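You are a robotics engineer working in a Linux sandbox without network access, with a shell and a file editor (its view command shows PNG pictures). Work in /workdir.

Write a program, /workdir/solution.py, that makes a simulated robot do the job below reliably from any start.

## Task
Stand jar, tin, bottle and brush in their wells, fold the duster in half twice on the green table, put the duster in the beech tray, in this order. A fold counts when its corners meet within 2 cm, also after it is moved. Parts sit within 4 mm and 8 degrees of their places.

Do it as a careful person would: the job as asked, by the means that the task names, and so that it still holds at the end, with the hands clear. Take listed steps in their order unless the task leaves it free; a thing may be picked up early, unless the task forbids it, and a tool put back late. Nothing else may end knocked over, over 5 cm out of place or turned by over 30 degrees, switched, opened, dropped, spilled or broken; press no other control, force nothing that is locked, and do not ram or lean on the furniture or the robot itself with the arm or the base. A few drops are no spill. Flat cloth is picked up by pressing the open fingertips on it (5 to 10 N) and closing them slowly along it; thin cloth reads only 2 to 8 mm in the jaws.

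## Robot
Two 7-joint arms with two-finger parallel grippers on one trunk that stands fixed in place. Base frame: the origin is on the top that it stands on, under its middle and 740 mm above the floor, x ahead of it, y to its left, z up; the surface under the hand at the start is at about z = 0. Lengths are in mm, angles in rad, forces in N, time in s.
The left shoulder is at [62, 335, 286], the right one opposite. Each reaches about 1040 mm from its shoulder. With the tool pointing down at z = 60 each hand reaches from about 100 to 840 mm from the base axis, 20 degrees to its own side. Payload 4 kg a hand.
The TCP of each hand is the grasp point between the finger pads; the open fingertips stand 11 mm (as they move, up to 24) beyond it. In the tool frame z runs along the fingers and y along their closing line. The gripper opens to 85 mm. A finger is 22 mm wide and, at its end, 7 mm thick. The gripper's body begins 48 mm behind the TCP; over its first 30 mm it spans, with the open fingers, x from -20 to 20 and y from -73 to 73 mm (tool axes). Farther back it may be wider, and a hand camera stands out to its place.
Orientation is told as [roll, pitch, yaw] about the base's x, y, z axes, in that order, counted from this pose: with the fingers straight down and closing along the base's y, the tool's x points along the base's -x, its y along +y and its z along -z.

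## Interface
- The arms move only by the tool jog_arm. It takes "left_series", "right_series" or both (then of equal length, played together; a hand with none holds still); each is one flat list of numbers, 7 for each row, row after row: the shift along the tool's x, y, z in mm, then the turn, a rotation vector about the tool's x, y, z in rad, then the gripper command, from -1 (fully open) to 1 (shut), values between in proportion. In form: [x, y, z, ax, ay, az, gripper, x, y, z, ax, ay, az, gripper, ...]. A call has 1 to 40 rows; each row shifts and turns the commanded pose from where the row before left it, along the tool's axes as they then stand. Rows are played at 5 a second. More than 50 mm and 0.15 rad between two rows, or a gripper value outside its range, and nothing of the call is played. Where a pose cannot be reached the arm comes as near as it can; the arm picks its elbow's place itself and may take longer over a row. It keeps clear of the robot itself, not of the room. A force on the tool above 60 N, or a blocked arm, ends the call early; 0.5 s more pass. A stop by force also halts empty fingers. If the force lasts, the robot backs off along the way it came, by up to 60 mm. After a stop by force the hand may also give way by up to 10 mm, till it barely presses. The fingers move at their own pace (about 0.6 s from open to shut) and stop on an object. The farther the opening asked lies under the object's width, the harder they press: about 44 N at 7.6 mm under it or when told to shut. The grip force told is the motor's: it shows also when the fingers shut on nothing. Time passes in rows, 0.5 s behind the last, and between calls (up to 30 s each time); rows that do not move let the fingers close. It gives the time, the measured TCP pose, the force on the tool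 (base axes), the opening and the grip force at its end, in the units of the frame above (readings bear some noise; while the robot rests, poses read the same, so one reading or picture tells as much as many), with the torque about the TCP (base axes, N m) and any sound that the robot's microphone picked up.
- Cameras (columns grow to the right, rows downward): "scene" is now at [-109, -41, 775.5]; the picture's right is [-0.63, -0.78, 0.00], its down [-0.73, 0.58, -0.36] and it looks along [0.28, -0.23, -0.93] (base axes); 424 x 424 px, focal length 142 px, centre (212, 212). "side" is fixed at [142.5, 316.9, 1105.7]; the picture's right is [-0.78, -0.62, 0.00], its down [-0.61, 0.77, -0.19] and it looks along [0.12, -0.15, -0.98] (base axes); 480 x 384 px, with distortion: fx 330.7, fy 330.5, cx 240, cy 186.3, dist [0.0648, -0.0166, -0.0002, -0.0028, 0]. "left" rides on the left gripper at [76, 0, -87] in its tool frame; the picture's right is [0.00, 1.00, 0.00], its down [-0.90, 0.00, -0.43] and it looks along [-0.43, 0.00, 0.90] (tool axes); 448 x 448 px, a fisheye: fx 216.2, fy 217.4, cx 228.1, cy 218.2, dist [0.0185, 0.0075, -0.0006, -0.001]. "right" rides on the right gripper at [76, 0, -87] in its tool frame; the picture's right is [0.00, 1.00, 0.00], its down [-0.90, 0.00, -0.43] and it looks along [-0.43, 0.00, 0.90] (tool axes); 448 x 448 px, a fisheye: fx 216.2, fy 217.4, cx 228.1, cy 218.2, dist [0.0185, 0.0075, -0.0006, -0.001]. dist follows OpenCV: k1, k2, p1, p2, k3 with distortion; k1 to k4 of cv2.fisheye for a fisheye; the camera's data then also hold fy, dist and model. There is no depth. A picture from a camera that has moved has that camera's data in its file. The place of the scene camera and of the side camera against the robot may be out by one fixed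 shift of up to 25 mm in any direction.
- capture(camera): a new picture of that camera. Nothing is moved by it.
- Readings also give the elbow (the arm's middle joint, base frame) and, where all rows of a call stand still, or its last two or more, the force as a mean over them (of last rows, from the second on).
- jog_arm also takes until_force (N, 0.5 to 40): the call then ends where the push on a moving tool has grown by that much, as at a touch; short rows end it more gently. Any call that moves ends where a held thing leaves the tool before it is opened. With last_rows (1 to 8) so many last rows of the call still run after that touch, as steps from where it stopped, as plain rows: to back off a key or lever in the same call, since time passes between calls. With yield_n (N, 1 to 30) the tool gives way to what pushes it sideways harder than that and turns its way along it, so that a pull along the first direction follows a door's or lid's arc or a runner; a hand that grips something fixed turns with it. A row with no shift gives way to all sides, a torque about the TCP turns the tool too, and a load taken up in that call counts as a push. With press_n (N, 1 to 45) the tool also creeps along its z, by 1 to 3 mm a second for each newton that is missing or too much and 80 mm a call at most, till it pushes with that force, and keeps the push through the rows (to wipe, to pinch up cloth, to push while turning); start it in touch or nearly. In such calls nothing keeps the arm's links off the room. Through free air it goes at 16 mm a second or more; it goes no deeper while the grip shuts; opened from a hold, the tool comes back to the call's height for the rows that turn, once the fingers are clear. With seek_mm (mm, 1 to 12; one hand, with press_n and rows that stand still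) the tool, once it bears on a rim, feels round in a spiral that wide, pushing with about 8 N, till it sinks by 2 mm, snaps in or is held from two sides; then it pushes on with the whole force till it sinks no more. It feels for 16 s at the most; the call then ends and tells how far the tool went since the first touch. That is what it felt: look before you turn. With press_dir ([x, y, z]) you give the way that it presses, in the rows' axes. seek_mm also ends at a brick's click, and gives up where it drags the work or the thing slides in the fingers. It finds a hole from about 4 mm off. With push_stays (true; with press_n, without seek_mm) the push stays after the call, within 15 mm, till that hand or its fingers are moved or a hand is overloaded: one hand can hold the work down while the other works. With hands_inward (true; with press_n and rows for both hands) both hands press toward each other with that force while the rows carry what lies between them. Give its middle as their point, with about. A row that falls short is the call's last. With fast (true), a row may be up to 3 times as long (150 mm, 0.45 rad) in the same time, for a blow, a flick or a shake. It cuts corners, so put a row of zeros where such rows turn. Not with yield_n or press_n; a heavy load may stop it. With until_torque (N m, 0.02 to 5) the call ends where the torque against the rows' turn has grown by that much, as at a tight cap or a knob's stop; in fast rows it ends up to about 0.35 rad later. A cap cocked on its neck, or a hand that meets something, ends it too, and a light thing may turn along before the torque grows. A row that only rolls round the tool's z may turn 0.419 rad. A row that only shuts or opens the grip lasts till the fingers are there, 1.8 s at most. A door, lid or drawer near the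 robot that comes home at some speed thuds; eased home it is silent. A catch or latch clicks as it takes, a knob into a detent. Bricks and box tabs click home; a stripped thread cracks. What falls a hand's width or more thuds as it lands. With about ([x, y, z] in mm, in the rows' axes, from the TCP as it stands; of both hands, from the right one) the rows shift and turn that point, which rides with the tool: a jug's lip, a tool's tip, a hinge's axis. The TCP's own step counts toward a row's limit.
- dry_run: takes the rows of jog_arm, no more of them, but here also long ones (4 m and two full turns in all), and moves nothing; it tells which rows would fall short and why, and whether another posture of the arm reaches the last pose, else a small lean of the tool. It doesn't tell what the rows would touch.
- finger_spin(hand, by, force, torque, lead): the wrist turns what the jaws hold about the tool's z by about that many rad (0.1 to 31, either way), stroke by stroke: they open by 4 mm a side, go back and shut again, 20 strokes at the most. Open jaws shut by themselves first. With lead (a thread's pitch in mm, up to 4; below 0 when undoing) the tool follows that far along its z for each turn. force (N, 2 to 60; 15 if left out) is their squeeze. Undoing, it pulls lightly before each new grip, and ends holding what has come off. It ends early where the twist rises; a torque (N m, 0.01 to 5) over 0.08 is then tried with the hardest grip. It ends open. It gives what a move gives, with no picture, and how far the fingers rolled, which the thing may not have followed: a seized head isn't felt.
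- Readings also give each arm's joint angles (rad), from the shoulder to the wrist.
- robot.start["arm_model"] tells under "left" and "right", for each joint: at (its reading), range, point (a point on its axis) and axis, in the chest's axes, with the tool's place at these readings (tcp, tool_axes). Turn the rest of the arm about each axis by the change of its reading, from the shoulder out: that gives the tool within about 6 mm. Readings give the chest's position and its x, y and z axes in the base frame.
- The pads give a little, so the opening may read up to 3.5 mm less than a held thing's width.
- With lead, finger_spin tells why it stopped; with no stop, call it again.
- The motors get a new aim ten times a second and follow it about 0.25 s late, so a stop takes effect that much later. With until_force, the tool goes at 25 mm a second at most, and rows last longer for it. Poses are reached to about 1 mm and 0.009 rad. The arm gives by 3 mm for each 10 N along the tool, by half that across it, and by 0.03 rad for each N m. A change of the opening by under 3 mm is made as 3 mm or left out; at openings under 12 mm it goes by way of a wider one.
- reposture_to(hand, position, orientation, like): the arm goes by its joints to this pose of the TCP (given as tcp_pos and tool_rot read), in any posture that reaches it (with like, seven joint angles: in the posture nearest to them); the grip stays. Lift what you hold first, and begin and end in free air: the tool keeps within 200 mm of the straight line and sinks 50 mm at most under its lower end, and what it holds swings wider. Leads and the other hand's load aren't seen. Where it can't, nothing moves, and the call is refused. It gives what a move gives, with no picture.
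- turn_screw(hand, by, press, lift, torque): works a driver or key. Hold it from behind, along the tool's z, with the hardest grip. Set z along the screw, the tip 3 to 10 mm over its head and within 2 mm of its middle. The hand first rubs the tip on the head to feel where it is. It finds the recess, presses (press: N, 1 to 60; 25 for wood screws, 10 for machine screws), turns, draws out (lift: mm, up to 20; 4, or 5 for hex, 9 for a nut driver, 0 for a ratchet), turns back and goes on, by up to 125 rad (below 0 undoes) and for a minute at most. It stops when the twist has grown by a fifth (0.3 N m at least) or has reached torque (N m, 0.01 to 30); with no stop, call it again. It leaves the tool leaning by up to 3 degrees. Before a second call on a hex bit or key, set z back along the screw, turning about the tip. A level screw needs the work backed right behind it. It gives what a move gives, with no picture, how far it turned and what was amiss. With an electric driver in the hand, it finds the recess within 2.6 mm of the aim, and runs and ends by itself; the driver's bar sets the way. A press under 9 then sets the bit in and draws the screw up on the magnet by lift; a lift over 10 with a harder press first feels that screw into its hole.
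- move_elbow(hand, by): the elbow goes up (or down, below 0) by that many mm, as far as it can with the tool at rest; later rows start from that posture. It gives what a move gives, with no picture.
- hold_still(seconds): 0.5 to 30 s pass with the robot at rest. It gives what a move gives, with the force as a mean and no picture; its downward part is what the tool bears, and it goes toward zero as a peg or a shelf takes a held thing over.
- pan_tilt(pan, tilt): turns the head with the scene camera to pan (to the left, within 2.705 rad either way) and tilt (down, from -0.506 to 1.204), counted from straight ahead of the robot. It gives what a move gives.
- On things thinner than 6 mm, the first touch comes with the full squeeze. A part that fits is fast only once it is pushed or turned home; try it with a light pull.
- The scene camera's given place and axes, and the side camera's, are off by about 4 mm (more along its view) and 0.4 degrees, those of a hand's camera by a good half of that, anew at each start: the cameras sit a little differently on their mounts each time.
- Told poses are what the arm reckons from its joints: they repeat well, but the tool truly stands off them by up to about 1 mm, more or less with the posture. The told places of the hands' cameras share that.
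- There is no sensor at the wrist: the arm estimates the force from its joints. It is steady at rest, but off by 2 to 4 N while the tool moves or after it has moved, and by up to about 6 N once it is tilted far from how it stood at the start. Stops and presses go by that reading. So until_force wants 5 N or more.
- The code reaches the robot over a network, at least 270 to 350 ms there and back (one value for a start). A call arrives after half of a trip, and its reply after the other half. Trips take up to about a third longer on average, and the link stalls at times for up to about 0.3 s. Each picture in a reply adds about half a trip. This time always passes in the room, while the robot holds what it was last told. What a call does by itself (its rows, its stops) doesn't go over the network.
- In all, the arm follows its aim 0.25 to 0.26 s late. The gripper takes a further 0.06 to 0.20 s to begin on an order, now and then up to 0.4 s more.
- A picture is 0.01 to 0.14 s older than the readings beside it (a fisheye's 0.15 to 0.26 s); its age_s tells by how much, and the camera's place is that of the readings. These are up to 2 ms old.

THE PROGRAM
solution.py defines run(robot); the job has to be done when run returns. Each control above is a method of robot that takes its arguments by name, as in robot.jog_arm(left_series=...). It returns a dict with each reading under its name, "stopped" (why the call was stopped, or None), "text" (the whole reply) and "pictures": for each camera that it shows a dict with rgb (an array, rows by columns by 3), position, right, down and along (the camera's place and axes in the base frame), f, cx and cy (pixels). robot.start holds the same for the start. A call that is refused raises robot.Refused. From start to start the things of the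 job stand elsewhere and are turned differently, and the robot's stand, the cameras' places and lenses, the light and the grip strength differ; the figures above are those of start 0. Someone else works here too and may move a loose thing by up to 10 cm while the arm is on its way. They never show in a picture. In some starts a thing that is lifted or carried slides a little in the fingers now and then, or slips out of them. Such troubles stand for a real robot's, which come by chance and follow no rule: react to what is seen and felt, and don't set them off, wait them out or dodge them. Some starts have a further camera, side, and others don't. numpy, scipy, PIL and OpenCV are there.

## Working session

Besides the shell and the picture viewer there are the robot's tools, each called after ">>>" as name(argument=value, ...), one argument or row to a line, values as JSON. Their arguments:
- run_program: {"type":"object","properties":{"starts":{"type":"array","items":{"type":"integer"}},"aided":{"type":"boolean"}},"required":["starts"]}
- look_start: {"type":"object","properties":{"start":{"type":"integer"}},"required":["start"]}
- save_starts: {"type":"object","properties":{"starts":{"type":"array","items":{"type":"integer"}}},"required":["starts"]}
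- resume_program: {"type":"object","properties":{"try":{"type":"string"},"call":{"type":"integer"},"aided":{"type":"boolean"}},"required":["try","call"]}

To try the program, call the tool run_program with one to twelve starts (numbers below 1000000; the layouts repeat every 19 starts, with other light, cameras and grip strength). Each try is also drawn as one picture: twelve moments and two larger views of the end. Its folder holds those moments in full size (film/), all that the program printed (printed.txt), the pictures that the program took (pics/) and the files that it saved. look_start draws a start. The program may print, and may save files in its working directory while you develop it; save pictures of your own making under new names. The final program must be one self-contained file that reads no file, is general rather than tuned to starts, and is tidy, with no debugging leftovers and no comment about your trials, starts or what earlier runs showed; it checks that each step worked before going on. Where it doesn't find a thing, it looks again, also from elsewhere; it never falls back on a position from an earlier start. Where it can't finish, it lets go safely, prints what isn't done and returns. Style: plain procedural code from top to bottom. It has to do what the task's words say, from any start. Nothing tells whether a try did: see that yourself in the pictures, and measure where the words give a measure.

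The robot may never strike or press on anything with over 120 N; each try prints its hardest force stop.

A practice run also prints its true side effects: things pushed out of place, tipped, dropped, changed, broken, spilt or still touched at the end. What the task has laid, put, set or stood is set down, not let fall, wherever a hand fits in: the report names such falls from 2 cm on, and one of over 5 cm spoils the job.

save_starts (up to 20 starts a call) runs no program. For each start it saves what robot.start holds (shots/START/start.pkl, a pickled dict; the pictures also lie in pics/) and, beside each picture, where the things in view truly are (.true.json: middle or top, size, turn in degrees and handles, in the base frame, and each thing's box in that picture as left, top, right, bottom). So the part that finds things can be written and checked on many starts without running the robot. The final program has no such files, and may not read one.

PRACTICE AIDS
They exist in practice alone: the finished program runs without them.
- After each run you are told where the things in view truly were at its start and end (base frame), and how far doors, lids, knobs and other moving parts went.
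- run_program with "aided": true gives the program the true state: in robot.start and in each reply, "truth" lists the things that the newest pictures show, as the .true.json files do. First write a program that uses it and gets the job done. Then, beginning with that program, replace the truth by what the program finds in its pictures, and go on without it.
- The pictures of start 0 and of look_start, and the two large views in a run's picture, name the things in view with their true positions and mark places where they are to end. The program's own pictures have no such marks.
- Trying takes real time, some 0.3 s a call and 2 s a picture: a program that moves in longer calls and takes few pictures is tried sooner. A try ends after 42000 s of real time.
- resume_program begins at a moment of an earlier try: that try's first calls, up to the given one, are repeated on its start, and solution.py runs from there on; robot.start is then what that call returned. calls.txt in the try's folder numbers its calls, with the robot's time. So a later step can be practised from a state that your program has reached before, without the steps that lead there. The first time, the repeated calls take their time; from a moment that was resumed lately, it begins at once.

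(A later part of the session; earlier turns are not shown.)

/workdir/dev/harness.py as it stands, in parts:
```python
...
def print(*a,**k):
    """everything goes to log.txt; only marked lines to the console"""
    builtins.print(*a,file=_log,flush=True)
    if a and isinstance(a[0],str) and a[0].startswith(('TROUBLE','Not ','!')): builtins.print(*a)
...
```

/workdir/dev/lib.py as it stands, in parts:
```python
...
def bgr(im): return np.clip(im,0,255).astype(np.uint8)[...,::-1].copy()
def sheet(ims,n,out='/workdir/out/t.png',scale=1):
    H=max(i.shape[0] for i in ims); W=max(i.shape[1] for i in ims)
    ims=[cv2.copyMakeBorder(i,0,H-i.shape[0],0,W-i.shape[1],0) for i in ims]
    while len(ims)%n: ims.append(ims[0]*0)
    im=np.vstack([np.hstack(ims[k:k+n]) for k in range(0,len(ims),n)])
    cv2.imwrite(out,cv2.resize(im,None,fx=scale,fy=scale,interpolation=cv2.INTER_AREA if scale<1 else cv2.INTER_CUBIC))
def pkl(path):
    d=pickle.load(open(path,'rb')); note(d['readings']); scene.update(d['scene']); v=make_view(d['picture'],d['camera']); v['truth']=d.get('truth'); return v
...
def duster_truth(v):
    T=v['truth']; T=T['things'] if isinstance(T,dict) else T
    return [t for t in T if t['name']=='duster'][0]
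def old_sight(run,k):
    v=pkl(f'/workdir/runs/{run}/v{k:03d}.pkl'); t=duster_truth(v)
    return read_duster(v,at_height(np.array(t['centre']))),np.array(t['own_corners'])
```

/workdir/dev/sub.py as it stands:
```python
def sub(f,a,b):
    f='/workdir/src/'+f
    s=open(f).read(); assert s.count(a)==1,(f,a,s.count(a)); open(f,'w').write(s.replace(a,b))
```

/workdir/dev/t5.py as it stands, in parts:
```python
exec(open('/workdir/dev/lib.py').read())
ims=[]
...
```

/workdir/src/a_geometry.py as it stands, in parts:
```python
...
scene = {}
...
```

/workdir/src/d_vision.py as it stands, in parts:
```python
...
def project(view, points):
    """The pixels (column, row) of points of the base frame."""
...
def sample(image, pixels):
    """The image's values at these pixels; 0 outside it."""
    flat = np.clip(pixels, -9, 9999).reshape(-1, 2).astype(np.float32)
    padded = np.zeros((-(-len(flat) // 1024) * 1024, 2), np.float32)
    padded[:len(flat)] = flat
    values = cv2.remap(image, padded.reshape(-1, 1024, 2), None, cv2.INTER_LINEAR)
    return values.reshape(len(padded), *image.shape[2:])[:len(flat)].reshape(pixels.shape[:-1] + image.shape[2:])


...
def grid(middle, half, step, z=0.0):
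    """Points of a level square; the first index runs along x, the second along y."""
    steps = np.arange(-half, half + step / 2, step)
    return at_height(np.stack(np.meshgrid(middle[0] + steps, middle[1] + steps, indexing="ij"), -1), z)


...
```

>>> run_program(
  starts=[0,1,2,3,4,5,7,9,10,11,13,14],
  aided=true,
)

```text
start 0: the program ran to its end; ended at 365 s after 114 calls; force stops 0; side effects: none; picture: runs/035_start0/film.png
truly, at the start (base frame, mm): oak holder middle [177.0, 73.0, 14.0], turned -39.0 degrees; beeswax jar middle [340.0, -3.0, 27.0], turned 108.0 degrees; polish tin middle [149.0, -131.0, 43.0], turned -45.0 degrees; oil bottle middle [254.0, -228.0, 15.0], turned -135.0 degrees; stubby brush middle [270.0, -52.0, 53.0], turned 97.0 degrees; duster middle [434.0, 460.0, 25.0], its own corners [[389.0, 485.0, 1.0], [495.0, 543.0, 7.0], [527.0, 482.0, 1.0], [379.0, 440.0, 1.0]], 17% lying open; green table top [88.0, 138.0, 0.0], turned 45.0 degrees; beech tray top [647.0, 341.0, 4.0], turned 63.0 degrees; beech tray middle [647.0, 341.0, 13.0], turned 63.0 degrees; polish board middle [230.0, -117.0, 4.0], turned 45.0 degrees
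truly, at the end (base frame, mm): oak holder middle [177.0, 73.0, 14.0], turned -39.0 degrees; beeswax jar middle [439.0, -17.0, 23.0], turned 52.0 degrees; polish tin middle [149.0, -131.0, 43.0], turned -45.0 degrees; oil bottle middle [254.0, -228.0, 15.0], turned -135.0 degrees; stubby brush middle [270.0, -52.0, 53.0], turned 97.0 degrees; duster middle [434.0, 460.0, 25.0], its own corners [[389.0, 485.0, 1.0], [495.0, 543.0, 7.0], [527.0, 482.0, 1.0], [379.0, 440.0, 1.0]], 17% lying open; green table top [88.0, 138.0, 0.0], turned 45.0 degrees; beech tray top [647.0, 341.0, 4.0], turned 63.0 degrees; polish board middle [230.0, -117.0, 4.0], turned 45.0 degrees; beech tray middle [647.0, 341.0, 13.0], turned 63.0 degrees
TROUBLE ures"][camera], camera)
  File "solution.py", line 521, in make_view
    balance_colours(view)
    ~~~~~~~~~~~~~~~^^^^^^
  File "solution.py", line 531, in balance_colours
    logs = np.log(sample(view["rgb"], pixels[sample(view["free"], pixels) > 0.9]) + 6)
                                             ~~~~~~^^^^^^^^^^^^^^^^^^^^^^
  File "solution.py", line 491, in sample
    values = cv2.remap(image, padded.reshape(-1, 1024, 2), None, cv2.INTER_LINEAR)
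cv2.error: OpenCV(4.12.0) /io/opencv/modules/imgproc/src/imgwarp.cpp:1703: error: (-215:Assertion failed) !_map1.empty() in function 'remap'


!

start 1: the program ran to its end; ended at 1691 s after 523 calls; force stops 0; side effects: none; picture: runs/035_start1/film.png
truly, at the start (base frame, mm): oak holder middle [326.0, -272.0, 14.0], turned 83.0 degrees; beeswax jar middle [436.0, -104.0, 27.0], turned -14.0 degrees; polish tin middle [444.0, -311.0, 43.0], turned -168.0 degrees; oil bottle middle [575.0, -342.0, 15.0], turned 86.0 degrees; stubby brush middle [504.0, -205.0, 53.0], turned -139.0 degrees; duster middle [265.0, 373.0, 24.0], its own corners [[215.0, 388.0, 1.0], [294.0, 465.0, 8.0], [338.0, 424.0, 1.0], [242.0, 317.0, 30.0]], 18% lying open; green table top [215.0, -190.0, 0.0], turned 90.0 degrees; beech tray top [463.0, 300.0, 4.0], turned 99.0 degrees; beech tray middle [463.0, 300.0, 13.0], turned 99.0 degrees; polish board middle [479.0, -272.0, 4.0], turned 86.0 degrees
truly, at the end (base frame, mm): oak holder middle [326.0, -274.0, 14.0], turned 83.0 degrees; beeswax jar middle [319.0, -343.0, 35.0], turned 9.0 degrees; polish tin middle [325.0, -287.0, 43.0], turned -87.0 degrees; oil bottle middle [331.0, -240.0, 50.0], turned 37.0 degrees; stubby brush middle [336.0, -196.0, 53.0], turned 109.0 degrees; duster middle [342.0, 5.0, 3.0], its own corners [[183.0, -144.0, 5.0], [488.0, -133.0, 17.0], [496.0, 159.0, 3.0], [207.0, 149.0, 1.0]], 93% lying open; green table top [215.0, -190.0, 0.0], turned 90.0 degrees; beech tray top [463.0, 300.0, 4.0], turned 99.0 degrees; polish board middle [479.0, -272.0, 4.0], turned 86.0 degrees; beech tray middle [463.0, 300.0, 13.0], turned 99.0 degrees
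! F864 h30 q167 t140 x

start 2: the program ran to its end; ended at 2015 s after 587 calls; force stops 0; side effects: none; picture: runs/035_start2/film.png
truly, at the start (base frame, mm): oak holder middle [260.0, 60.0, 14.0], turned -51.0 degrees; beeswax jar middle [456.0, 116.0, 35.0], turned -144.0 degrees; polish tin middle [418.0, -67.0, 43.0], turned -46.0 degrees; oil bottle middle [546.0, -15.0, 15.0], turned -92.0 degrees; stubby brush middle [468.0, 34.0, 53.0], turned 96.0 degrees; duster middle [151.0, 599.0, 26.0], its own corners [[111.0, 634.0, 1.0], [185.0, 680.0, 4.0], [239.0, 646.0, 1.0], [103.0, 578.0, 35.0]], 15% lying open; green table top [165.0, 110.0, 0.0], turned 90.0 degrees; beech tray top [426.0, 533.0, 4.0], turned 80.0 degrees; beech tray middle [426.0, 533.0, 13.0], turned 80.0 degrees; polish board middle [445.0, 30.0, 4.0], turned 90.0 degrees
truly, at the end (base frame, mm): oak holder middle [261.0, 60.0, 14.0], turned -51.0 degrees; beeswax jar middle [218.0, 114.0, 35.0], turned 135.0 degrees; polish tin middle [252.0, 70.0, 43.0], turned -113.0 degrees; oil bottle middle [282.0, 34.0, 50.0], turned 19.0 degrees; stubby brush middle [311.0, -1.0, 53.0], turned 75.0 degrees; duster middle [151.0, 599.0, 26.0], its own corners [[111.0, 634.0, 1.0], [185.0, 680.0, 4.0], [239.0, 646.0, 1.0], [103.0, 578.0, 35.0]], 15% lying open; green table top [165.0, 110.0, 0.0], turned 90.0 degrees; beech tray top [426.0, 533.0, 4.0], turned 80.0 degrees; beech tray middle [426.0, 533.0, 13.0], turned 80.0 degrees
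! x x

start 3: the program ran to its end; ended at 142 s after 47 calls; force stops 0; side effects: none; picture: runs/035_start3/film.png
truly, at the start (base frame, mm): oak holder middle [223.0, 172.0, 14.0], turned 42.0 degrees; beeswax jar middle [377.0, 208.0, 35.0], turned 90.0 degrees; polish tin middle [500.0, 174.0, 19.0], turned 90.0 degrees; oil bottle middle [436.0, 102.0, 50.0], turned -179.0 degrees; stubby brush middle [427.0, 220.0, 53.0], turned -1.0 degrees; duster middle [172.0, 727.0, 26.0], its own corners [[128.0, 743.0, 1.0], [206.0, 823.0, 6.0], [237.0, 785.0, 1.0], [128.0, 663.0, 1.0]], 18% lying open; green table top [115.0, 210.0, 0.0], turned 90.0 degrees; beech tray top [375.0, 719.0, 4.0], turned 107.0 degrees; polish board middle [395.0, 130.0, 4.0], turned 90.0 degrees; beech tray middle [375.0, 719.0, 13.0], turned 107.0 degrees
truly, at the end (base frame, mm): oak holder middle [223.0, 173.0, 14.0], turned 42.0 degrees; beeswax jar middle [171.0, 127.0, 35.0], turned 87.0 degrees; polish tin middle [500.0, 174.0, 19.0], turned 90.0 degrees; oil bottle middle [436.0, 102.0, 50.0], turned -179.0 degrees; stubby brush middle [427.0, 220.0, 53.0], turned -1.0 degrees; duster middle [172.0, 727.0, 26.0], its own corners [[128.0, 743.0, 1.0], [206.0, 823.0, 6.0], [237.0, 785.0, 1.0], [128.0, 663.0, 1.0]], 18% lying open; green table top [115.0, 210.0, 0.0], turned 90.0 degrees; beech tray top [375.0, 719.0, 4.0], turned 107.0 degrees; polish board middle [395.0, 130.0, 4.0], turned 90.0 degrees
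TROUBLE ures"][camera], camera)
  File "solution.py", line 521, in make_view
    balance_colours(view)
    ~~~~~~~~~~~~~~~^^^^^^
  File "solution.py", line 531, in balance_colours
    logs = np.log(sample(view["rgb"], pixels[sample(view["free"], pixels) > 0.9]) + 6)
                                             ~~~~~~^^^^^^^^^^^^^^^^^^^^^^
  File "solution.py", line 491, in sample
    values = cv2.remap(image, padded.reshape(-1, 1024, 2), None, cv2.INTER_LINEAR)
cv2.error: OpenCV(4.12.0) /io/opencv/modules/imgproc/src/imgwarp.cpp:1703: error: (-215:Assertion failed) !_map1.empty() in function 'remap'


!

start 4: the program ran to its end; ended at 1915 s after 557 calls; force stops 1, the hardest at 60 N; side effects: none; picture: runs/035_start4/film.png
truly, at the start (base frame, mm): oak holder middle [187.0, -29.0, 14.0], turned 81.0 degrees; beeswax jar middle [317.0, 249.0, 27.0], turned 160.0 degrees; polish tin middle [261.0, -27.0, 19.0], turned -89.0 degrees; oil bottle middle [365.0, 43.0, 50.0], turned -15.0 degrees; stubby brush middle [337.0, 142.0, 53.0], turned -23.0 degrees; duster middle [113.0, 668.0, 25.0], its own corners [[68.0, 668.0, 2.0], [96.0, 756.0, 5.0], [167.0, 745.0, 1.0], [87.0, 558.0, 11.0]], 19% lying open; green table top [65.0, 160.0, 0.0], turned 90.0 degrees; beech tray top [326.0, 701.0, 4.0], turned 74.0 degrees; polish board middle [345.0, 80.0, 4.0], turned 90.0 degrees; beech tray middle [326.0, 701.0, 13.0], turned 74.0 degrees
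truly, at the end (base frame, mm): oak holder middle [188.0, -29.0, 14.0], turned 81.0 degrees; beeswax jar middle [177.0, -97.0, 35.0], turned -148.0 degrees; polish tin middle [187.0, -43.0, 43.0], turned -170.0 degrees; oil bottle middle [193.0, 5.0, 50.0], turned -69.0 degrees; stubby brush middle [200.0, 49.0, 53.0], turned -91.0 degrees; duster middle [298.0, -365.0, 3.0], its own corners [[163.0, -526.0, 1.0], [451.0, -515.0, 2.0], [447.0, -203.0, 1.0], [142.0, -235.0, 1.0]], 93% lying open; green table top [65.0, 160.0, 0.0], turned 90.0 degrees; beech tray top [326.0, 701.0, 4.0], turned 74.0 degrees; polish board middle [346.0, 80.0, 4.0], turned 90.0 degrees
! F627 h14 x F971 h23 q281 t168 x

start 5: the program ran to its end; ended at 1800 s after 521 calls; force stops 0; side effects: none; picture: runs/035_start5/film.png
truly, at the start (base frame, mm): oak holder middle [272.0, 97.0, 14.0], turned 70.0 degrees; beeswax jar middle [467.0, 270.0, 27.0], turned 82.0 degrees; polish tin middle [341.0, 59.0, 19.0], turned 87.0 degrees; oil bottle middle [479.0, 38.0, 50.0], turned 8.0 degrees; stubby brush middle [469.0, 143.0, 53.0], turned 90.0 degrees; duster middle [217.0, 718.0, 23.0], its own corners [[170.0, 733.0, 5.0], [241.0, 806.0, 3.0], [288.0, 789.0, 1.0], [250.0, 594.0, 14.0]], 23% lying open; green table top [165.0, 210.0, 0.0], turned 90.0 degrees; beech tray top [390.0, 714.0, 4.0], turned 89.0 degrees; beech tray middle [390.0, 714.0, 13.0], turned 89.0 degrees; polish board middle [441.0, 125.0, 4.0], turned 90.0 degrees
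truly, at the end (base frame, mm): oak holder middle [272.0, 99.0, 14.0], turned 70.0 degrees; beeswax jar middle [248.0, 34.0, 35.0], turned 137.0 degrees; polish tin middle [268.0, 87.0, 43.0], turned -129.0 degrees; oil bottle middle [284.0, 132.0, 50.0], turned -72.0 degrees; stubby brush middle [299.0, 173.0, 53.0], turned 10.0 degrees; duster middle [363.0, -186.0, 5.0], its own corners [[519.0, -35.0, 6.0], [231.0, -45.0, 15.0], [212.0, -343.0, 2.0], [450.0, -316.0, 10.0]], 87% lying open; green table top [165.0, 210.0, 0.0], turned 90.0 degrees; beech tray top [390.0, 714.0, 4.0], turned 89.0 degrees; polish board middle [441.0, 125.0, 4.0], turned 90.0 degrees
! F958 h39 q46 t219 x

start 7: the program ran to its end; ended at 132 s after 42 calls; force stops 0; side effects: none; picture: runs/035_start7/film.png
truly, at the start (base frame, mm): oak holder middle [109.0, 128.0, 14.0], turned -171.0 degrees; beeswax jar middle [309.0, 179.0, 27.0], turned -73.0 degrees; polish tin middle [390.0, -52.0, 19.0], turned -92.0 degrees; oil bottle middle [265.0, -71.0, 50.0], turned 40.0 degrees; stubby brush middle [318.0, 40.0, 53.0], turned 86.0 degrees; duster middle [62.0, 687.0, 24.0], its own corners [[11.0, 692.0, 1.0], [72.0, 765.0, 4.0], [138.0, 742.0, 3.0], [6.0, 599.0, 15.0]], 19% lying open; green table top [15.0, 110.0, 0.0], turned 90.0 degrees; beech tray top [280.0, 555.0, 4.0], turned 90.0 degrees; beech tray middle [280.0, 555.0, 13.0], turned 90.0 degrees; polish board middle [289.0, 24.0, 4.0], turned 86.0 degrees
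truly, at the end (base frame, mm): oak holder middle [109.0, 128.0, 14.0], turned -171.0 degrees; beeswax jar middle [177.0, 138.0, 35.0], turned 25.0 degrees; polish tin middle [390.0, -52.0, 19.0], turned -92.0 degrees; oil bottle middle [265.0, -71.0, 50.0], turned 40.0 degrees; stubby brush middle [318.0, 40.0, 53.0], turned 86.0 degrees; duster middle [62.0, 687.0, 24.0], its own corners [[11.0, 692.0, 1.0], [72.0, 765.0, 4.0], [138.0, 742.0, 3.0], [6.0, 599.0, 15.0]], 19% lying open; green table top [15.0, 110.0, 0.0], turned 90.0 degrees; beech tray top [280.0, 555.0, 4.0], turned 90.0 degrees; polish board middle [289.0, 24.0, 4.0], turned 86.0 degrees; beech tray middle [280.0, 555.0, 13.0], turned 90.0 degrees
TROUBLE ures"][camera], camera)
  File "solution.py", line 521, in make_view
    balance_colours(view)
    ~~~~~~~~~~~~~~~^^^^^^
  File "solution.py", line 531, in balance_colours
    logs = np.log(sample(view["rgb"], pixels[sample(view["free"], pixels) > 0.9]) + 6)
                                             ~~~~~~^^^^^^^^^^^^^^^^^^^^^^
  File "solution.py", line 491, in sample
    values = cv2.remap(image, padded.reshape(-1, 1024, 2), None, cv2.INTER_LINEAR)
cv2.error: OpenCV(4.12.0) /io/opencv/modules/imgproc/src/imgwarp.cpp:1703: error: (-215:Assertion failed) !_map1.empty() in function 'remap'


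!

start 9: the program ran to its end; ended at 167 s after 58 calls; force stops 0; side effects: none; picture: runs/035_start9/film.png
truly, at the start (base frame, mm): oak holder middle [246.0, 18.0, 14.0], turned 58.0 degrees; beeswax jar middle [361.0, -27.0, 35.0], turned 114.0 degrees; polish tin middle [276.0, -83.0, 43.0], turned -30.0 degrees; oil bottle middle [410.0, -137.0, 15.0], turned -135.0 degrees; stubby brush middle [435.0, -33.0, 53.0], turned -133.0 degrees; duster middle [639.0, 600.0, 24.0], its own corners [[613.0, 649.0, 6.0], [717.0, 640.0, 4.0], [720.0, 562.0, 1.0], [525.0, 562.0, 11.0]], 20% lying open; green table top [230.0, 209.0, 0.0], turned 45.0 degrees; beech tray top [736.0, 378.0, 4.0], turned 44.0 degrees; polish board middle [371.0, -46.0, 4.0], turned 45.0 degrees; beech tray middle [736.0, 378.0, 13.0], turned 44.0 degrees
truly, at the end (base frame, mm): oak holder middle [246.0, 18.0, 14.0], turned 58.0 degrees; beeswax jar middle [209.0, -40.0, 35.0], turned 157.0 degrees; polish tin middle [239.0, 8.0, 43.0], turned 72.0 degrees; oil bottle middle [410.0, -137.0, 15.0], turned -135.0 degrees; stubby brush middle [435.0, -33.0, 53.0], turned -133.0 degrees; duster middle [639.0, 600.0, 24.0], its own corners [[613.0, 649.0, 6.0], [717.0, 640.0, 4.0], [720.0, 562.0, 1.0], [525.0, 562.0, 11.0]], 20% lying open; green table top [230.0, 209.0, 0.0], turned 45.0 degrees; beech tray top [736.0, 378.0, 4.0], turned 44.0 degrees; polish board middle [371.0, -46.0, 4.0], turned 45.0 degrees
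TROUBLE ures"][camera], camera)
  File "solution.py", line 521, in make_view
    balance_colours(view)
    ~~~~~~~~~~~~~~~^^^^^^
  File "solution.py", line 531, in balance_colours
    logs = np.log(sample(view["rgb"], pixels[sample(view["free"], pixels) > 0.9]) + 6)
                                             ~~~~~~^^^^^^^^^^^^^^^^^^^^^^
  File "solution.py", line 491, in sample
    values = cv2.remap(image, padded.reshape(-1, 1024, 2), None, cv2.INTER_LINEAR)
cv2.error: OpenCV(4.12.0) /io/opencv/modules/imgproc/src/imgwarp.cpp:1703: error: (-215:Assertion failed) !_map1.empty() in function 'remap'


!

start 10: the program ran to its end; ended at 1458 s after 421 calls; force stops 1, the hardest at 77 N; side effects: none; picture: runs/035_start10/film.png
truly, at the start (base frame, mm): oak holder middle [293.0, 153.0, 14.0], turned -73.0 degrees; beeswax jar middle [402.0, 289.0, 27.0], turned 87.0 degrees; polish tin middle [470.0, 109.0, 43.0], turned -38.0 degrees; oil bottle middle [433.0, 44.0, 50.0], turned -130.0 degrees; stubby brush middle [467.0, 185.0, 53.0], turned -175.0 degrees; duster middle [190.0, 670.0, 23.0], its own corners [[146.0, 665.0, 1.0], [184.0, 769.0, 8.0], [246.0, 734.0, 1.0], [150.0, 624.0, 1.0]], 16% lying open; green table top [165.0, 210.0, 0.0], turned 90.0 degrees; beech tray top [425.0, 692.0, 4.0], turned 76.0 degrees; beech tray middle [425.0, 692.0, 13.0], turned 76.0 degrees; polish board middle [444.0, 139.0, 4.0], turned 87.0 degrees
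truly, at the end (base frame, mm): oak holder middle [291.0, 146.0, 14.0], turned -75.0 degrees; beeswax jar middle [273.0, 213.0, 35.0], turned -17.0 degrees; polish tin middle [288.0, 159.0, 43.0], turned -143.0 degrees; oil bottle middle [301.0, 112.0, 50.0], turned -70.0 degrees; stubby brush middle [311.0, 69.0, 53.0], turned -114.0 degrees; duster middle [397.0, 710.0, 19.0], its own corners [[292.0, 771.0, 1.0], [316.0, 632.0, 5.0], [349.0, 612.0, 7.0], [309.0, 763.0, 30.0]], 33% lying open; green table top [165.0, 210.0, 0.0], turned 90.0 degrees; beech tray top [425.0, 692.0, 4.0], turned 76.0 degrees; beech tray middle [425.0, 692.0, 13.0], turned 76.0 degrees
! F778 h17 x F1313 h16 q118 t169

start 11: the program ran to its end; ended at 1788 s after 506 calls; force stops 0; side effects: none; picture: runs/035_start11/film.png
truly, at the start (base frame, mm): oak holder middle [202.0, 147.0, 14.0], turned -98.0 degrees; beeswax jar middle [367.0, 343.0, 27.0], turned -50.0 degrees; polish tin middle [367.0, 101.0, 43.0], turned 75.0 degrees; oil bottle middle [447.0, 40.0, 15.0], turned -172.0 degrees; stubby brush middle [394.0, 178.0, 53.0], turned -104.0 degrees; duster middle [140.0, 775.0, 23.0], its own corners [[94.0, 778.0, 1.0], [145.0, 854.0, 5.0], [211.0, 844.0, 2.0], [98.0, 695.0, 4.0]], 17% lying open; green table top [115.0, 260.0, 0.0], turned 90.0 degrees; beech tray top [399.0, 795.0, 4.0], turned 92.0 degrees; polish board middle [389.0, 184.0, 4.0], turned 94.0 degrees; beech tray middle [399.0, 795.0, 13.0], turned 92.0 degrees
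truly, at the end (base frame, mm): oak holder middle [203.0, 147.0, 14.0], turned -98.0 degrees; beeswax jar middle [212.0, 215.0, 35.0], turned 76.0 degrees; polish tin middle [205.0, 161.0, 43.0], turned 111.0 degrees; oil bottle middle [198.0, 112.0, 50.0], turned 174.0 degrees; stubby brush middle [192.0, 69.0, 53.0], turned -83.0 degrees; duster middle [414.0, 795.0, 10.0], its own corners [[325.0, 726.0, 22.0], [354.0, 734.0, 10.0], [368.0, 708.0, 20.0], [366.0, 718.0, 9.0]], 28% lying open; green table top [115.0, 260.0, 0.0], turned 90.0 degrees; beech tray top [399.0, 795.0, 4.0], turned 92.0 degrees; beech tray middle [399.0, 795.0, 13.0], turned 92.0 degrees
! F815 h39 q82 t81 F1637 h20 q44 t47

start 13: the program ran to its end; ended at 117 s after 40 calls; force stops 0; side effects: none; picture: runs/035_start13/film.png
truly, at the start (base frame, mm): oak holder middle [175.0, 33.0, 14.0], turned 45.0 degrees; beeswax jar middle [358.0, 249.0, 27.0], turned -24.0 degrees; polish tin middle [446.0, 177.0, 19.0], turned 89.0 degrees; oil bottle middle [339.0, 0.0, 50.0], turned 166.0 degrees; stubby brush middle [373.0, 98.0, 53.0], turned 90.0 degrees; duster middle [106.0, 713.0, 21.0], its own corners [[63.0, 708.0, 1.0], [71.0, 816.0, 23.0], [171.0, 782.0, 1.0], [77.0, 671.0, 1.0]], 19% lying open; green table top [65.0, 160.0, 0.0], turned 90.0 degrees; beech tray top [331.0, 608.0, 4.0], turned 92.0 degrees; polish board middle [345.0, 80.0, 4.0], turned 90.0 degrees; beech tray middle [331.0, 608.0, 13.0], turned 92.0 degrees
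truly, at the end (base frame, mm): oak holder middle [175.0, 33.0, 14.0], turned 45.0 degrees; beeswax jar middle [125.0, -16.0, 35.0], turned -8.0 degrees; polish tin middle [446.0, 177.0, 19.0], turned 89.0 degrees; oil bottle middle [339.0, 0.0, 50.0], turned 166.0 degrees; stubby brush middle [373.0, 98.0, 53.0], turned 90.0 degrees; duster middle [106.0, 713.0, 21.0], its own corners [[63.0, 708.0, 1.0], [71.0, 816.0, 23.0], [171.0, 782.0, 1.0], [77.0, 671.0, 1.0]], 19% lying open; green table top [65.0, 160.0, 0.0], turned 90.0 degrees; beech tray top [331.0, 608.0, 4.0], turned 92.0 degrees; polish board middle [345.0, 80.0, 4.0], turned 90.0 degrees
TROUBLE ures"][camera], camera)
  File "solution.py", line 521, in make_view
    balance_colours(view)
    ~~~~~~~~~~~~~~~^^^^^^
  File "solution.py", line 531, in balance_colours
    logs = np.log(sample(view["rgb"], pixels[sample(view["free"], pixels) > 0.9]) + 6)
                                             ~~~~~~^^^^^^^^^^^^^^^^^^^^^^
  File "solution.py", line 491, in sample
    values = cv2.remap(image, padded.reshape(-1, 1024, 2), None, cv2.INTER_LINEAR)
cv2.error: OpenCV(4.12.0) /io/opencv/modules/imgproc/src/imgwarp.cpp:1703: error: (-215:Assertion failed) !_map1.empty() in function 'remap'


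!

start 14: the program ran to its end; ended at 1638 s after 494 calls; force stops 0; side effects: none; picture: runs/035_start14/film.png
truly, at the start (base frame, mm): oak holder middle [111.0, 64.0, 14.0], turned -89.0 degrees; beeswax jar middle [230.0, 290.0, 27.0], turned -69.0 degrees; polish tin middle [336.0, 175.0, 43.0], turned -179.0 degrees; oil bottle middle [339.0, 46.0, 50.0], turned 66.0 degrees; stubby brush middle [275.0, 163.0, 53.0], turned 134.0 degrees; duster middle [-6.0, 765.0, 20.0], its own corners [[-46.0, 794.0, 1.0], [27.0, 856.0, 7.0], [96.0, 798.0, 1.0], [-65.0, 727.0, 1.0]], 19% lying open; green table top [15.0, 210.0, 0.0], turned 90.0 degrees; beech tray top [263.0, 720.0, 4.0], turned 81.0 degrees; polish board middle [295.0, 130.0, 4.0], turned 90.0 degrees; beech tray middle [263.0, 720.0, 13.0], turned 81.0 degrees
truly, at the end (base frame, mm): oak holder middle [111.0, 64.0, 14.0], turned -89.0 degrees; beeswax jar middle [109.0, 133.0, 35.0], turned 96.0 degrees; polish tin middle [111.0, 79.0, 43.0], turned -148.0 degrees; oil bottle middle [111.0, 29.0, 50.0], turned 68.0 degrees; stubby brush middle [112.0, -14.0, 53.0], turned 121.0 degrees; duster middle [280.0, -148.0, 3.0], its own corners [[454.0, -267.0, -26.0], [198.0, -257.0, 2.0], [108.0, -38.0, 32.0], [381.0, 9.0, 1.0]], 89% lying open; green table top [15.0, 210.0, 0.0], turned 90.0 degrees; beech tray top [263.0, 720.0, 4.0], turned 81.0 degrees; polish board middle [295.0, 130.0, 4.0], turned 90.0 degrees
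! x x
```

```bash
cd /workdir; python3 - <<'E'
exec(open('/workdir/dev/sub.py').read())
sub('d_vision.py','np.zeros((-(-len(flat) // 1024) * 1024, 2), np.float32)','np.zeros(((len(flat) // 1024 + 1) * 1024, 2), np.float32)')
E
cat > dev/brief.py <<'E'
import sys,re
for run in sys.argv[1:]:
    L=open(f'/workdir/runs/{run}/log.txt').read().split('\n'); i=[k for k,l in enumerate(L) if '== items' in l]
    out=[]
    for l in L[i[0] if i else 0:]:
        if l.startswith('sight'): m=re.match(r'sight v0*(\d+) t=(\d+) area (\S+)',l); out.append(f'| {m[1]}:{m[3][1:] if m[3][0]=="0" else "1."}')
        elif l.startswith('pair'): p=l.split(); out.append(f'P{p[2]}/{float(p[1]):.1f}')
        elif l.startswith('hang'): out.append('H'+l[5])
        elif l.startswith('to tray'): out.append('T')
        elif l.startswith('lifted'): out.append(l[7:].replace(' ',''))
        elif l.startswith('carry'): out.append('slip' if 'left the tool' in l else 'FORCE' if 'force' in l else 'reach')
        elif l.startswith(('Looking again','Again')): out.append('<'+l.split(':',1)[1].strip()[4:34]+'>')
        elif '== flat' in l: out.append('FLAT')
        elif l.startswith('sort '): out.append('sort')
    print(run[4:],' '.join(out),'\n')
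E
python3 dev/brief.py 035_start1 035_start5 035_start11 035_start10 035_start4; python3 dev/brief.py 035_start2 035_start14 | cut -c1-700; grep -h "force" runs/035_start4/log.txt runs/035_start10/log.txt | cut -c1-250
```

```text
start1 | 42:.19 Hl [0.0] <left hand has not caught the d> | 43:.19 Hr [3.6] | 44:.35 Hr [2.8] | 45:.33 P148/2.4 [2.0,2.8] | 46:.48 P206/1.6 [1.6,3.2] | 47:.86 P206/1.1 [2.0,2.0] | 48:.91 P204/0.6 [2.4,2.8] | 49:.95 P200/0.8 [2.0,0.0] <right hand has not caught the > | 51:.99 P206/1.0 [2.4,2.0] | 52:.98 P206/0.9 [2.0,2.0] | 53:.97 P200/0.9 [2.0,2.0] | 54:.96 P200/0.9 [2.0,2.4] | 55:.99 FLAT P273/0.1 [2.4,2.0] | 56:.53 P112/0.1 [1.6,2.4] | 58:.35 T [3.6] | 59:.37 | 60:.35 P120/5.5 [6.4,2.0] | 61:.34 P132/2.8 [2.0,2.4] | 62:.37 P176/1.1 [2.0,2.0] | 63:.91 P200/0.8 [2.0,2.0] | 64:.92 P200/0.8 [1.6,2.4] | 65:.95 P200/0.8 [2.0,2.0] | 66:.96 P200/0.8 [2.0,2.0] | 67:.94 P192/1.0 [2.0,2.4] | 68:.97 P206/1.1 [2.0,2.0] | 69:.97 P196/0.9 [2.0,2.0] | 70:.97 P206/1.0 [2.0,2.4] | 71:.95 P206/1.1 [2.0,2.0] | 72:.95 P196/1.0 [1.6,2.0] | 73:.96 P196/0.9 [2.0,2.0] <duster could not be spread> 

start5 | 31:.23 Hl [2.9] | 33:.34 P206/3.2 sort sort [2.2,1.4] | 34:.63 P152/2.2 [2.2,2.5] | 35:.82 P204/1.1 [2.2,2.5] | 36:.85 P200/1.3 [2.2,2.5] | 37:.86 P200/1.3 [0.0,2.5] <left hand has not caught the d> | 39:.86 P200/1.3 [0.7,2.5] slip | 40:.37 P124/2.8 [2.5,2.2] | 41:.63 P144/2.3 [1.4,6.5] | 42:.68 P206/2.5 [2.5,2.2] reach reach reach reach | 43:.99 P206/1.1 [2.5,1.4] | 44:.99 P204/1.0 [2.2,1.4] | 45:.99 P200/1.2 [2.5,2.5] | 46:.99 FLAT P274/0.2 [2.5,2.5] | 47:.53 P112/0.8 [3.6,2.9] | 49:.30 T [2.2] | 50:.32 | 51:.31 Hl [2.2] | 52:.43 Hr [3.2] | 53:.36 P144/2.4 [3.2,2.9] | 54:.47 P164/2.4 [2.5,11.2] | 55:.80 P188/1.6 [2.9,2.5] | 56:.94 P188/1.7 [2.2,2.2] | 57:.94 P200/1.3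 [1.4,2.2] | 58:.97 P204/1.5 [2.9,2.2] | 59:.97 P200/1.1 [2.2,2.5] | 60:.98 P200/1.2 [1.4,2.2] | 61:.98 P196/1.3 [2.2,1.4] | 62:.99 P204/1.3 [2.5,2.2] | 63:.96 P204/1.3 [2.9,2.5] | 64:.93 P196/1.3 [1.4,2.5] <duster could not be spread> 

start11 | 31:.18 Hl [2.3] | 32:.37 Hr [1.9] | 33:.41 P200/1.2 [2.3,2.3] | 34:.94 P200/1.2 [1.5,1.9] | 35:1. P204/1.3 [2.3,2.3] | 36:.99 P200/1.3 [1.5,1.9] reach | 37:.96 P206/2.8 sort sort <left hand cannot get there.> | 38:.97 P196/2.7 [2.3,1.9] | 39:.94 P204/1.3 [1.9,2.7] | 40:.96 P204/1.4 [4.9,1.9] | 41:.96 P206/1.4 [1.9,1.9] | 42:.97 FLAT P272/0.2 [2.3,2.3] | 43:.52 P111/0.1 [3.4,1.9] | 45:.28 T [1.9] | 46:.31 | 47:.29 Hl [2.3] | 48:.50 P180/3.3 sort sort <left hand cannot get there.> | 49:.49 P206/2.0 [1.9,7.2] | 50:.94 P200/1.3 [1.9,1.9] | 51:.98 P204/1.1 [2.3,1.9] | 52:.97 P196/1.6 [2.3,1.9] | 53:.95 P196/1.3 [2.3,2.3] | 54:.97 P196/1.4 [1.5,1.9] | 55:.94 P204/1.2 [1.9,2.3] | 56:.96 P200/1.4 [2.3,1.9] | 57:.98 P204/1.1 [2.3,1.9] | 58:.97 P196/1.3 [2.3,1.9] | 59:.97 P200/1.5 [2.3,1.9] | 60:.98 FLAT P272/0.1 [2.3,1.9] | 61:.52 P109/0.1 [3.4,3.0] | 63:.29 T [4.9] | 64:.30 

start10 | 28:.15 Hl [2.4] | 29:.33 P108/6.4 [1.9,0.0] <left hand has not caught the d> | 30:.34 Hr [2.4] | 31:.38 P156/2.0 [3.2,2.4] | 32:.67 P184/2.2 [2.4,1.9] | 33:.80 P196/1.7 [1.9,3.2] | 34:.77 P196/1.8 [2.7,1.9] sort | 35:.93 P196/0.9 [1.9,1.9] | 36:.91 P204/0.7 [1.6,3.2] | 37:.98 P204/0.8 [2.4,2.4] | 38:.97 P206/1.0 [2.4,1.9] | 39:1. FLAT P274/0.1 [2.4,2.4] | 40:.53 P112/0.3 [0.0,2.7] <left hand has not caught the d> | 41:.49 P184/1.0 [2.4,2.7] | 42:.47 P192/1.8 [1.9,5.7] | 43:.47 P206/4.1 [2.7,5.1] | 44:.49 P206/2.9 [3.2,5.9] | 45:.48 P206/2.7 [2.7,6.5] | 46:.47 P206/2.6 [2.7,5.7] | 47:.47 P176/2.4 [2.7,3.5] | 48:.46 P206/2.3 [1.9,2.7] | 49:.98 FLAT P275/0.1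 [2.4,2.4] | 50:.53 P109/0.2 [1.9,2.7] | 52:.34 T [1.9] | 53:.34 

start4 | 31:.15 Hl [2.0] | 32:.54 P196/4.7 [2.0,2.0] sort | 33:.91 P200/3.8 [1.6,2.0] | 34:.87 P196/2.7 [2.0,2.0] | 35:.94 P200/4.1 [2.0,2.0] | 36:.92 P200/4.2 [2.0,1.6] | 37:.93 P206/4.2 [2.4,2.0] | 38:.98 FLAT P272/1.9 [2.8,2.4] | 39:.53 P111/7.6 sort sort <right hand cannot get there> | 40:.53 P200/4.1 [2.0,2.0] sort | 41:.98 P192/3.0 [2.0,2.0] | 42:.90 P200/3.9 [2.0,2.0] reach | 43:.97 P196/2.7 [2.0,1.6] | 44:1. FLAT P272/1.9 [2.4,2.4] | 45:.53 P110/7.1 [2.0,2.0] reach reach reach reach reach reach slip | 47:.38 T [4.8] | 48:.26 | 49:.28 Hl [2.0] | 50:.34 P136/5.8 [2.0,3.2] | 51:.42 P120/6.7 [2.0,1.6] reach reach reach reach | 52:.73 P192/3.5 [2.4,2.0] sort | 53:.91 P192/2.8 [2.0,2.0] | 54:.89 P206/4.1 [2.0,2.0] | 55:.94 P200/3.0 [1.6,2.0] | 56:.95 P204/3.0 sort sort <left hand cannot get there.> | 57:.95 P200/3.0 sort sort <left hand cannot get there.> | 58:.95 P200/3.2 sort sort <left hand cannot get there.> | 59:.95 P200/3.0 sort sort <left hand cannot get there.> | 60:.95 P200/3.1 sort sort <left hand cannot get there.> | 61:.96 P200/2.9 sort sort <left hand cannot get there.> | 62:.95 P196/3.1 sort sort <left hand cannot get there.> <duster could not be spread> 

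start2 | 52:.15 Hr sort sort <right hand cannot get there.> | 53:.15 Hr sort sort <right hand cannot get there.> | 54:.15 Hr sort sort <right hand cannot get there.> | 55:.15 Hr sort sort <right hand cannot get there.> | 56:.15 Hr sort sort <right hand cannot get there.> | 57:.15 Hr sort sort <right hand cannot get there.> | 58:.15 Hr sort sort <right hand cannot get there.> | 59:.15 Hr sort sort <right hand cannot get there.> | 60:.15 Hr sort sort <right hand cannot get there.> | 61:.15 Hr sort sort <right hand cannot get there.> | 62:.15 Hr sort sort <right hand cannot get there.> | 63:.15 Hr sort sort <right hand cannot get there.> | 64:.15 Hr sort sort <right hand cannot get there.> | 65

start14 | 28:.17 Hl [2.0] | 29:.39 P184/6.2 [2.4,4.4] reach reach reach reach reach reach | 31:.26 P172/4.5 [5.6,2.8] reach | 32:.33 Hr [2.4] | 33:.40 P206/4.3 [1.6,3.2] | 34:.72 P136/4.5 [3.2,2.0] | 35:.85 P180/4.3 [2.8,2.0] reach | 36:.91 P164/5.2 [2.4,2.4] reach reach reach reach | 38:.45 P152/6.1 sort sort <left hand cannot get there.> | 39:.45 P152/5.6 sort sort <left hand cannot get there.> | 40:.45 P148/6.0 sort sort <left hand cannot get there.> | 41:.45 P152/5.9 sort sort <left hand cannot get there.> | 42:.45 P152/5.8 sort sort <left hand cannot get there.> | 43:.45 P152/5.3 sort sort <left hand cannot get there.> <duster could not be spread> | 44:.45 P152/5.8 sort sort <left hand 

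   [222] jog_arm t=709.2 ['stops so far: 1, the hardest at 60 N', 'stopped in row 2 (right hand): the force on the tool passed its limit at 60 N (the readings are from after the stop) (hand on the other arm); the commanded pose is now the measured on
   [97] jog_arm t=278.5 ['stops so far: 1, the hardest at 77 N', 'stopped in row 2 (right hand): the force on the tool passed its limit at 77 N (the readings are from after the stop) (hand on the other arm); the commanded pose is now the measured one
taut 186 stopped in row 1 (right hand): the force on the tool changed by as much as was asked; the commanded pose now lies on the row's line, as far along as the tool got
taut 175 stopped in row 1 (right hand): the force on the tool changed by as much as was asked; the commanded pose now lies on the row's line, as far along as the tool got
taut 177 stopped in row 1 (right hand): the force on the tool changed by as much as was asked; the commanded pose now lies on the row's line, as far along as the tool got
taut 181 stopped in row 1 (right hand): the force on the tool changed by as much as was asked; the commanded pose now lies on the row's line, as far along as the tool got
taut 196 stopped in row 1 (right hand): the force on the tool changed by as much as was asked; the commanded pose now lies on the row's line, as far along as the tool got
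```

```bash
cd /workdir; cat > dev/crops.py <<'E'
# crops.py columns scale half_mm run:k,k,k ...
exec(open('/workdir/dev/lib.py').read())
n,sc,half=int(sys.argv[1]),float(sys.argv[2]),float(sys.argv[3]); ims=[]
for a in sys.argv[4:]:
    run,ks=a.split(':')
    ks=[k for part in ks.split(',') for k in (range(int(part.split('-')[0]),int(part.split('-')[-1])+1))]
    for k in ks:
        v=pkl(f'/workdir/runs/{run}/v{k:03d}.pkl')
        try: t=duster_truth(v); C=np.array(t['own_corners']); c=np.array(t['centre'])
        except Exception: C=[]; c=scene['solids']['duster'][0][0]
        st=half/150; P=grid(c,half,st,3); im=bgr(sample(v['rgb'],project(v,P))[::-1,::-1])
        for i,q in enumerate(C):
            p=tuple(int(x) for x in (P[-1,-1]-q)[1::-1]/st); cv2.circle(im,p,2,(255,0,255),-1); cv2.putText(im,f'{i}z{q[2]:.0f}',(min(p[0]+3,265),p[1]+(i-1)*3),0,.35,(0,255,255))
        cv2.putText(im,f'{run.split("start")[1]} {k}',(2,12),0,.45,(255,255,255)); ims.append(im)
sheet(ims,n,scale=sc)
E
python3 dev/crops.py 6 1.0 205 035_start1:47-49,51-56,58,59,63 035_start11:34-36,38-43,45,46,50
```

```text
(no output)
```

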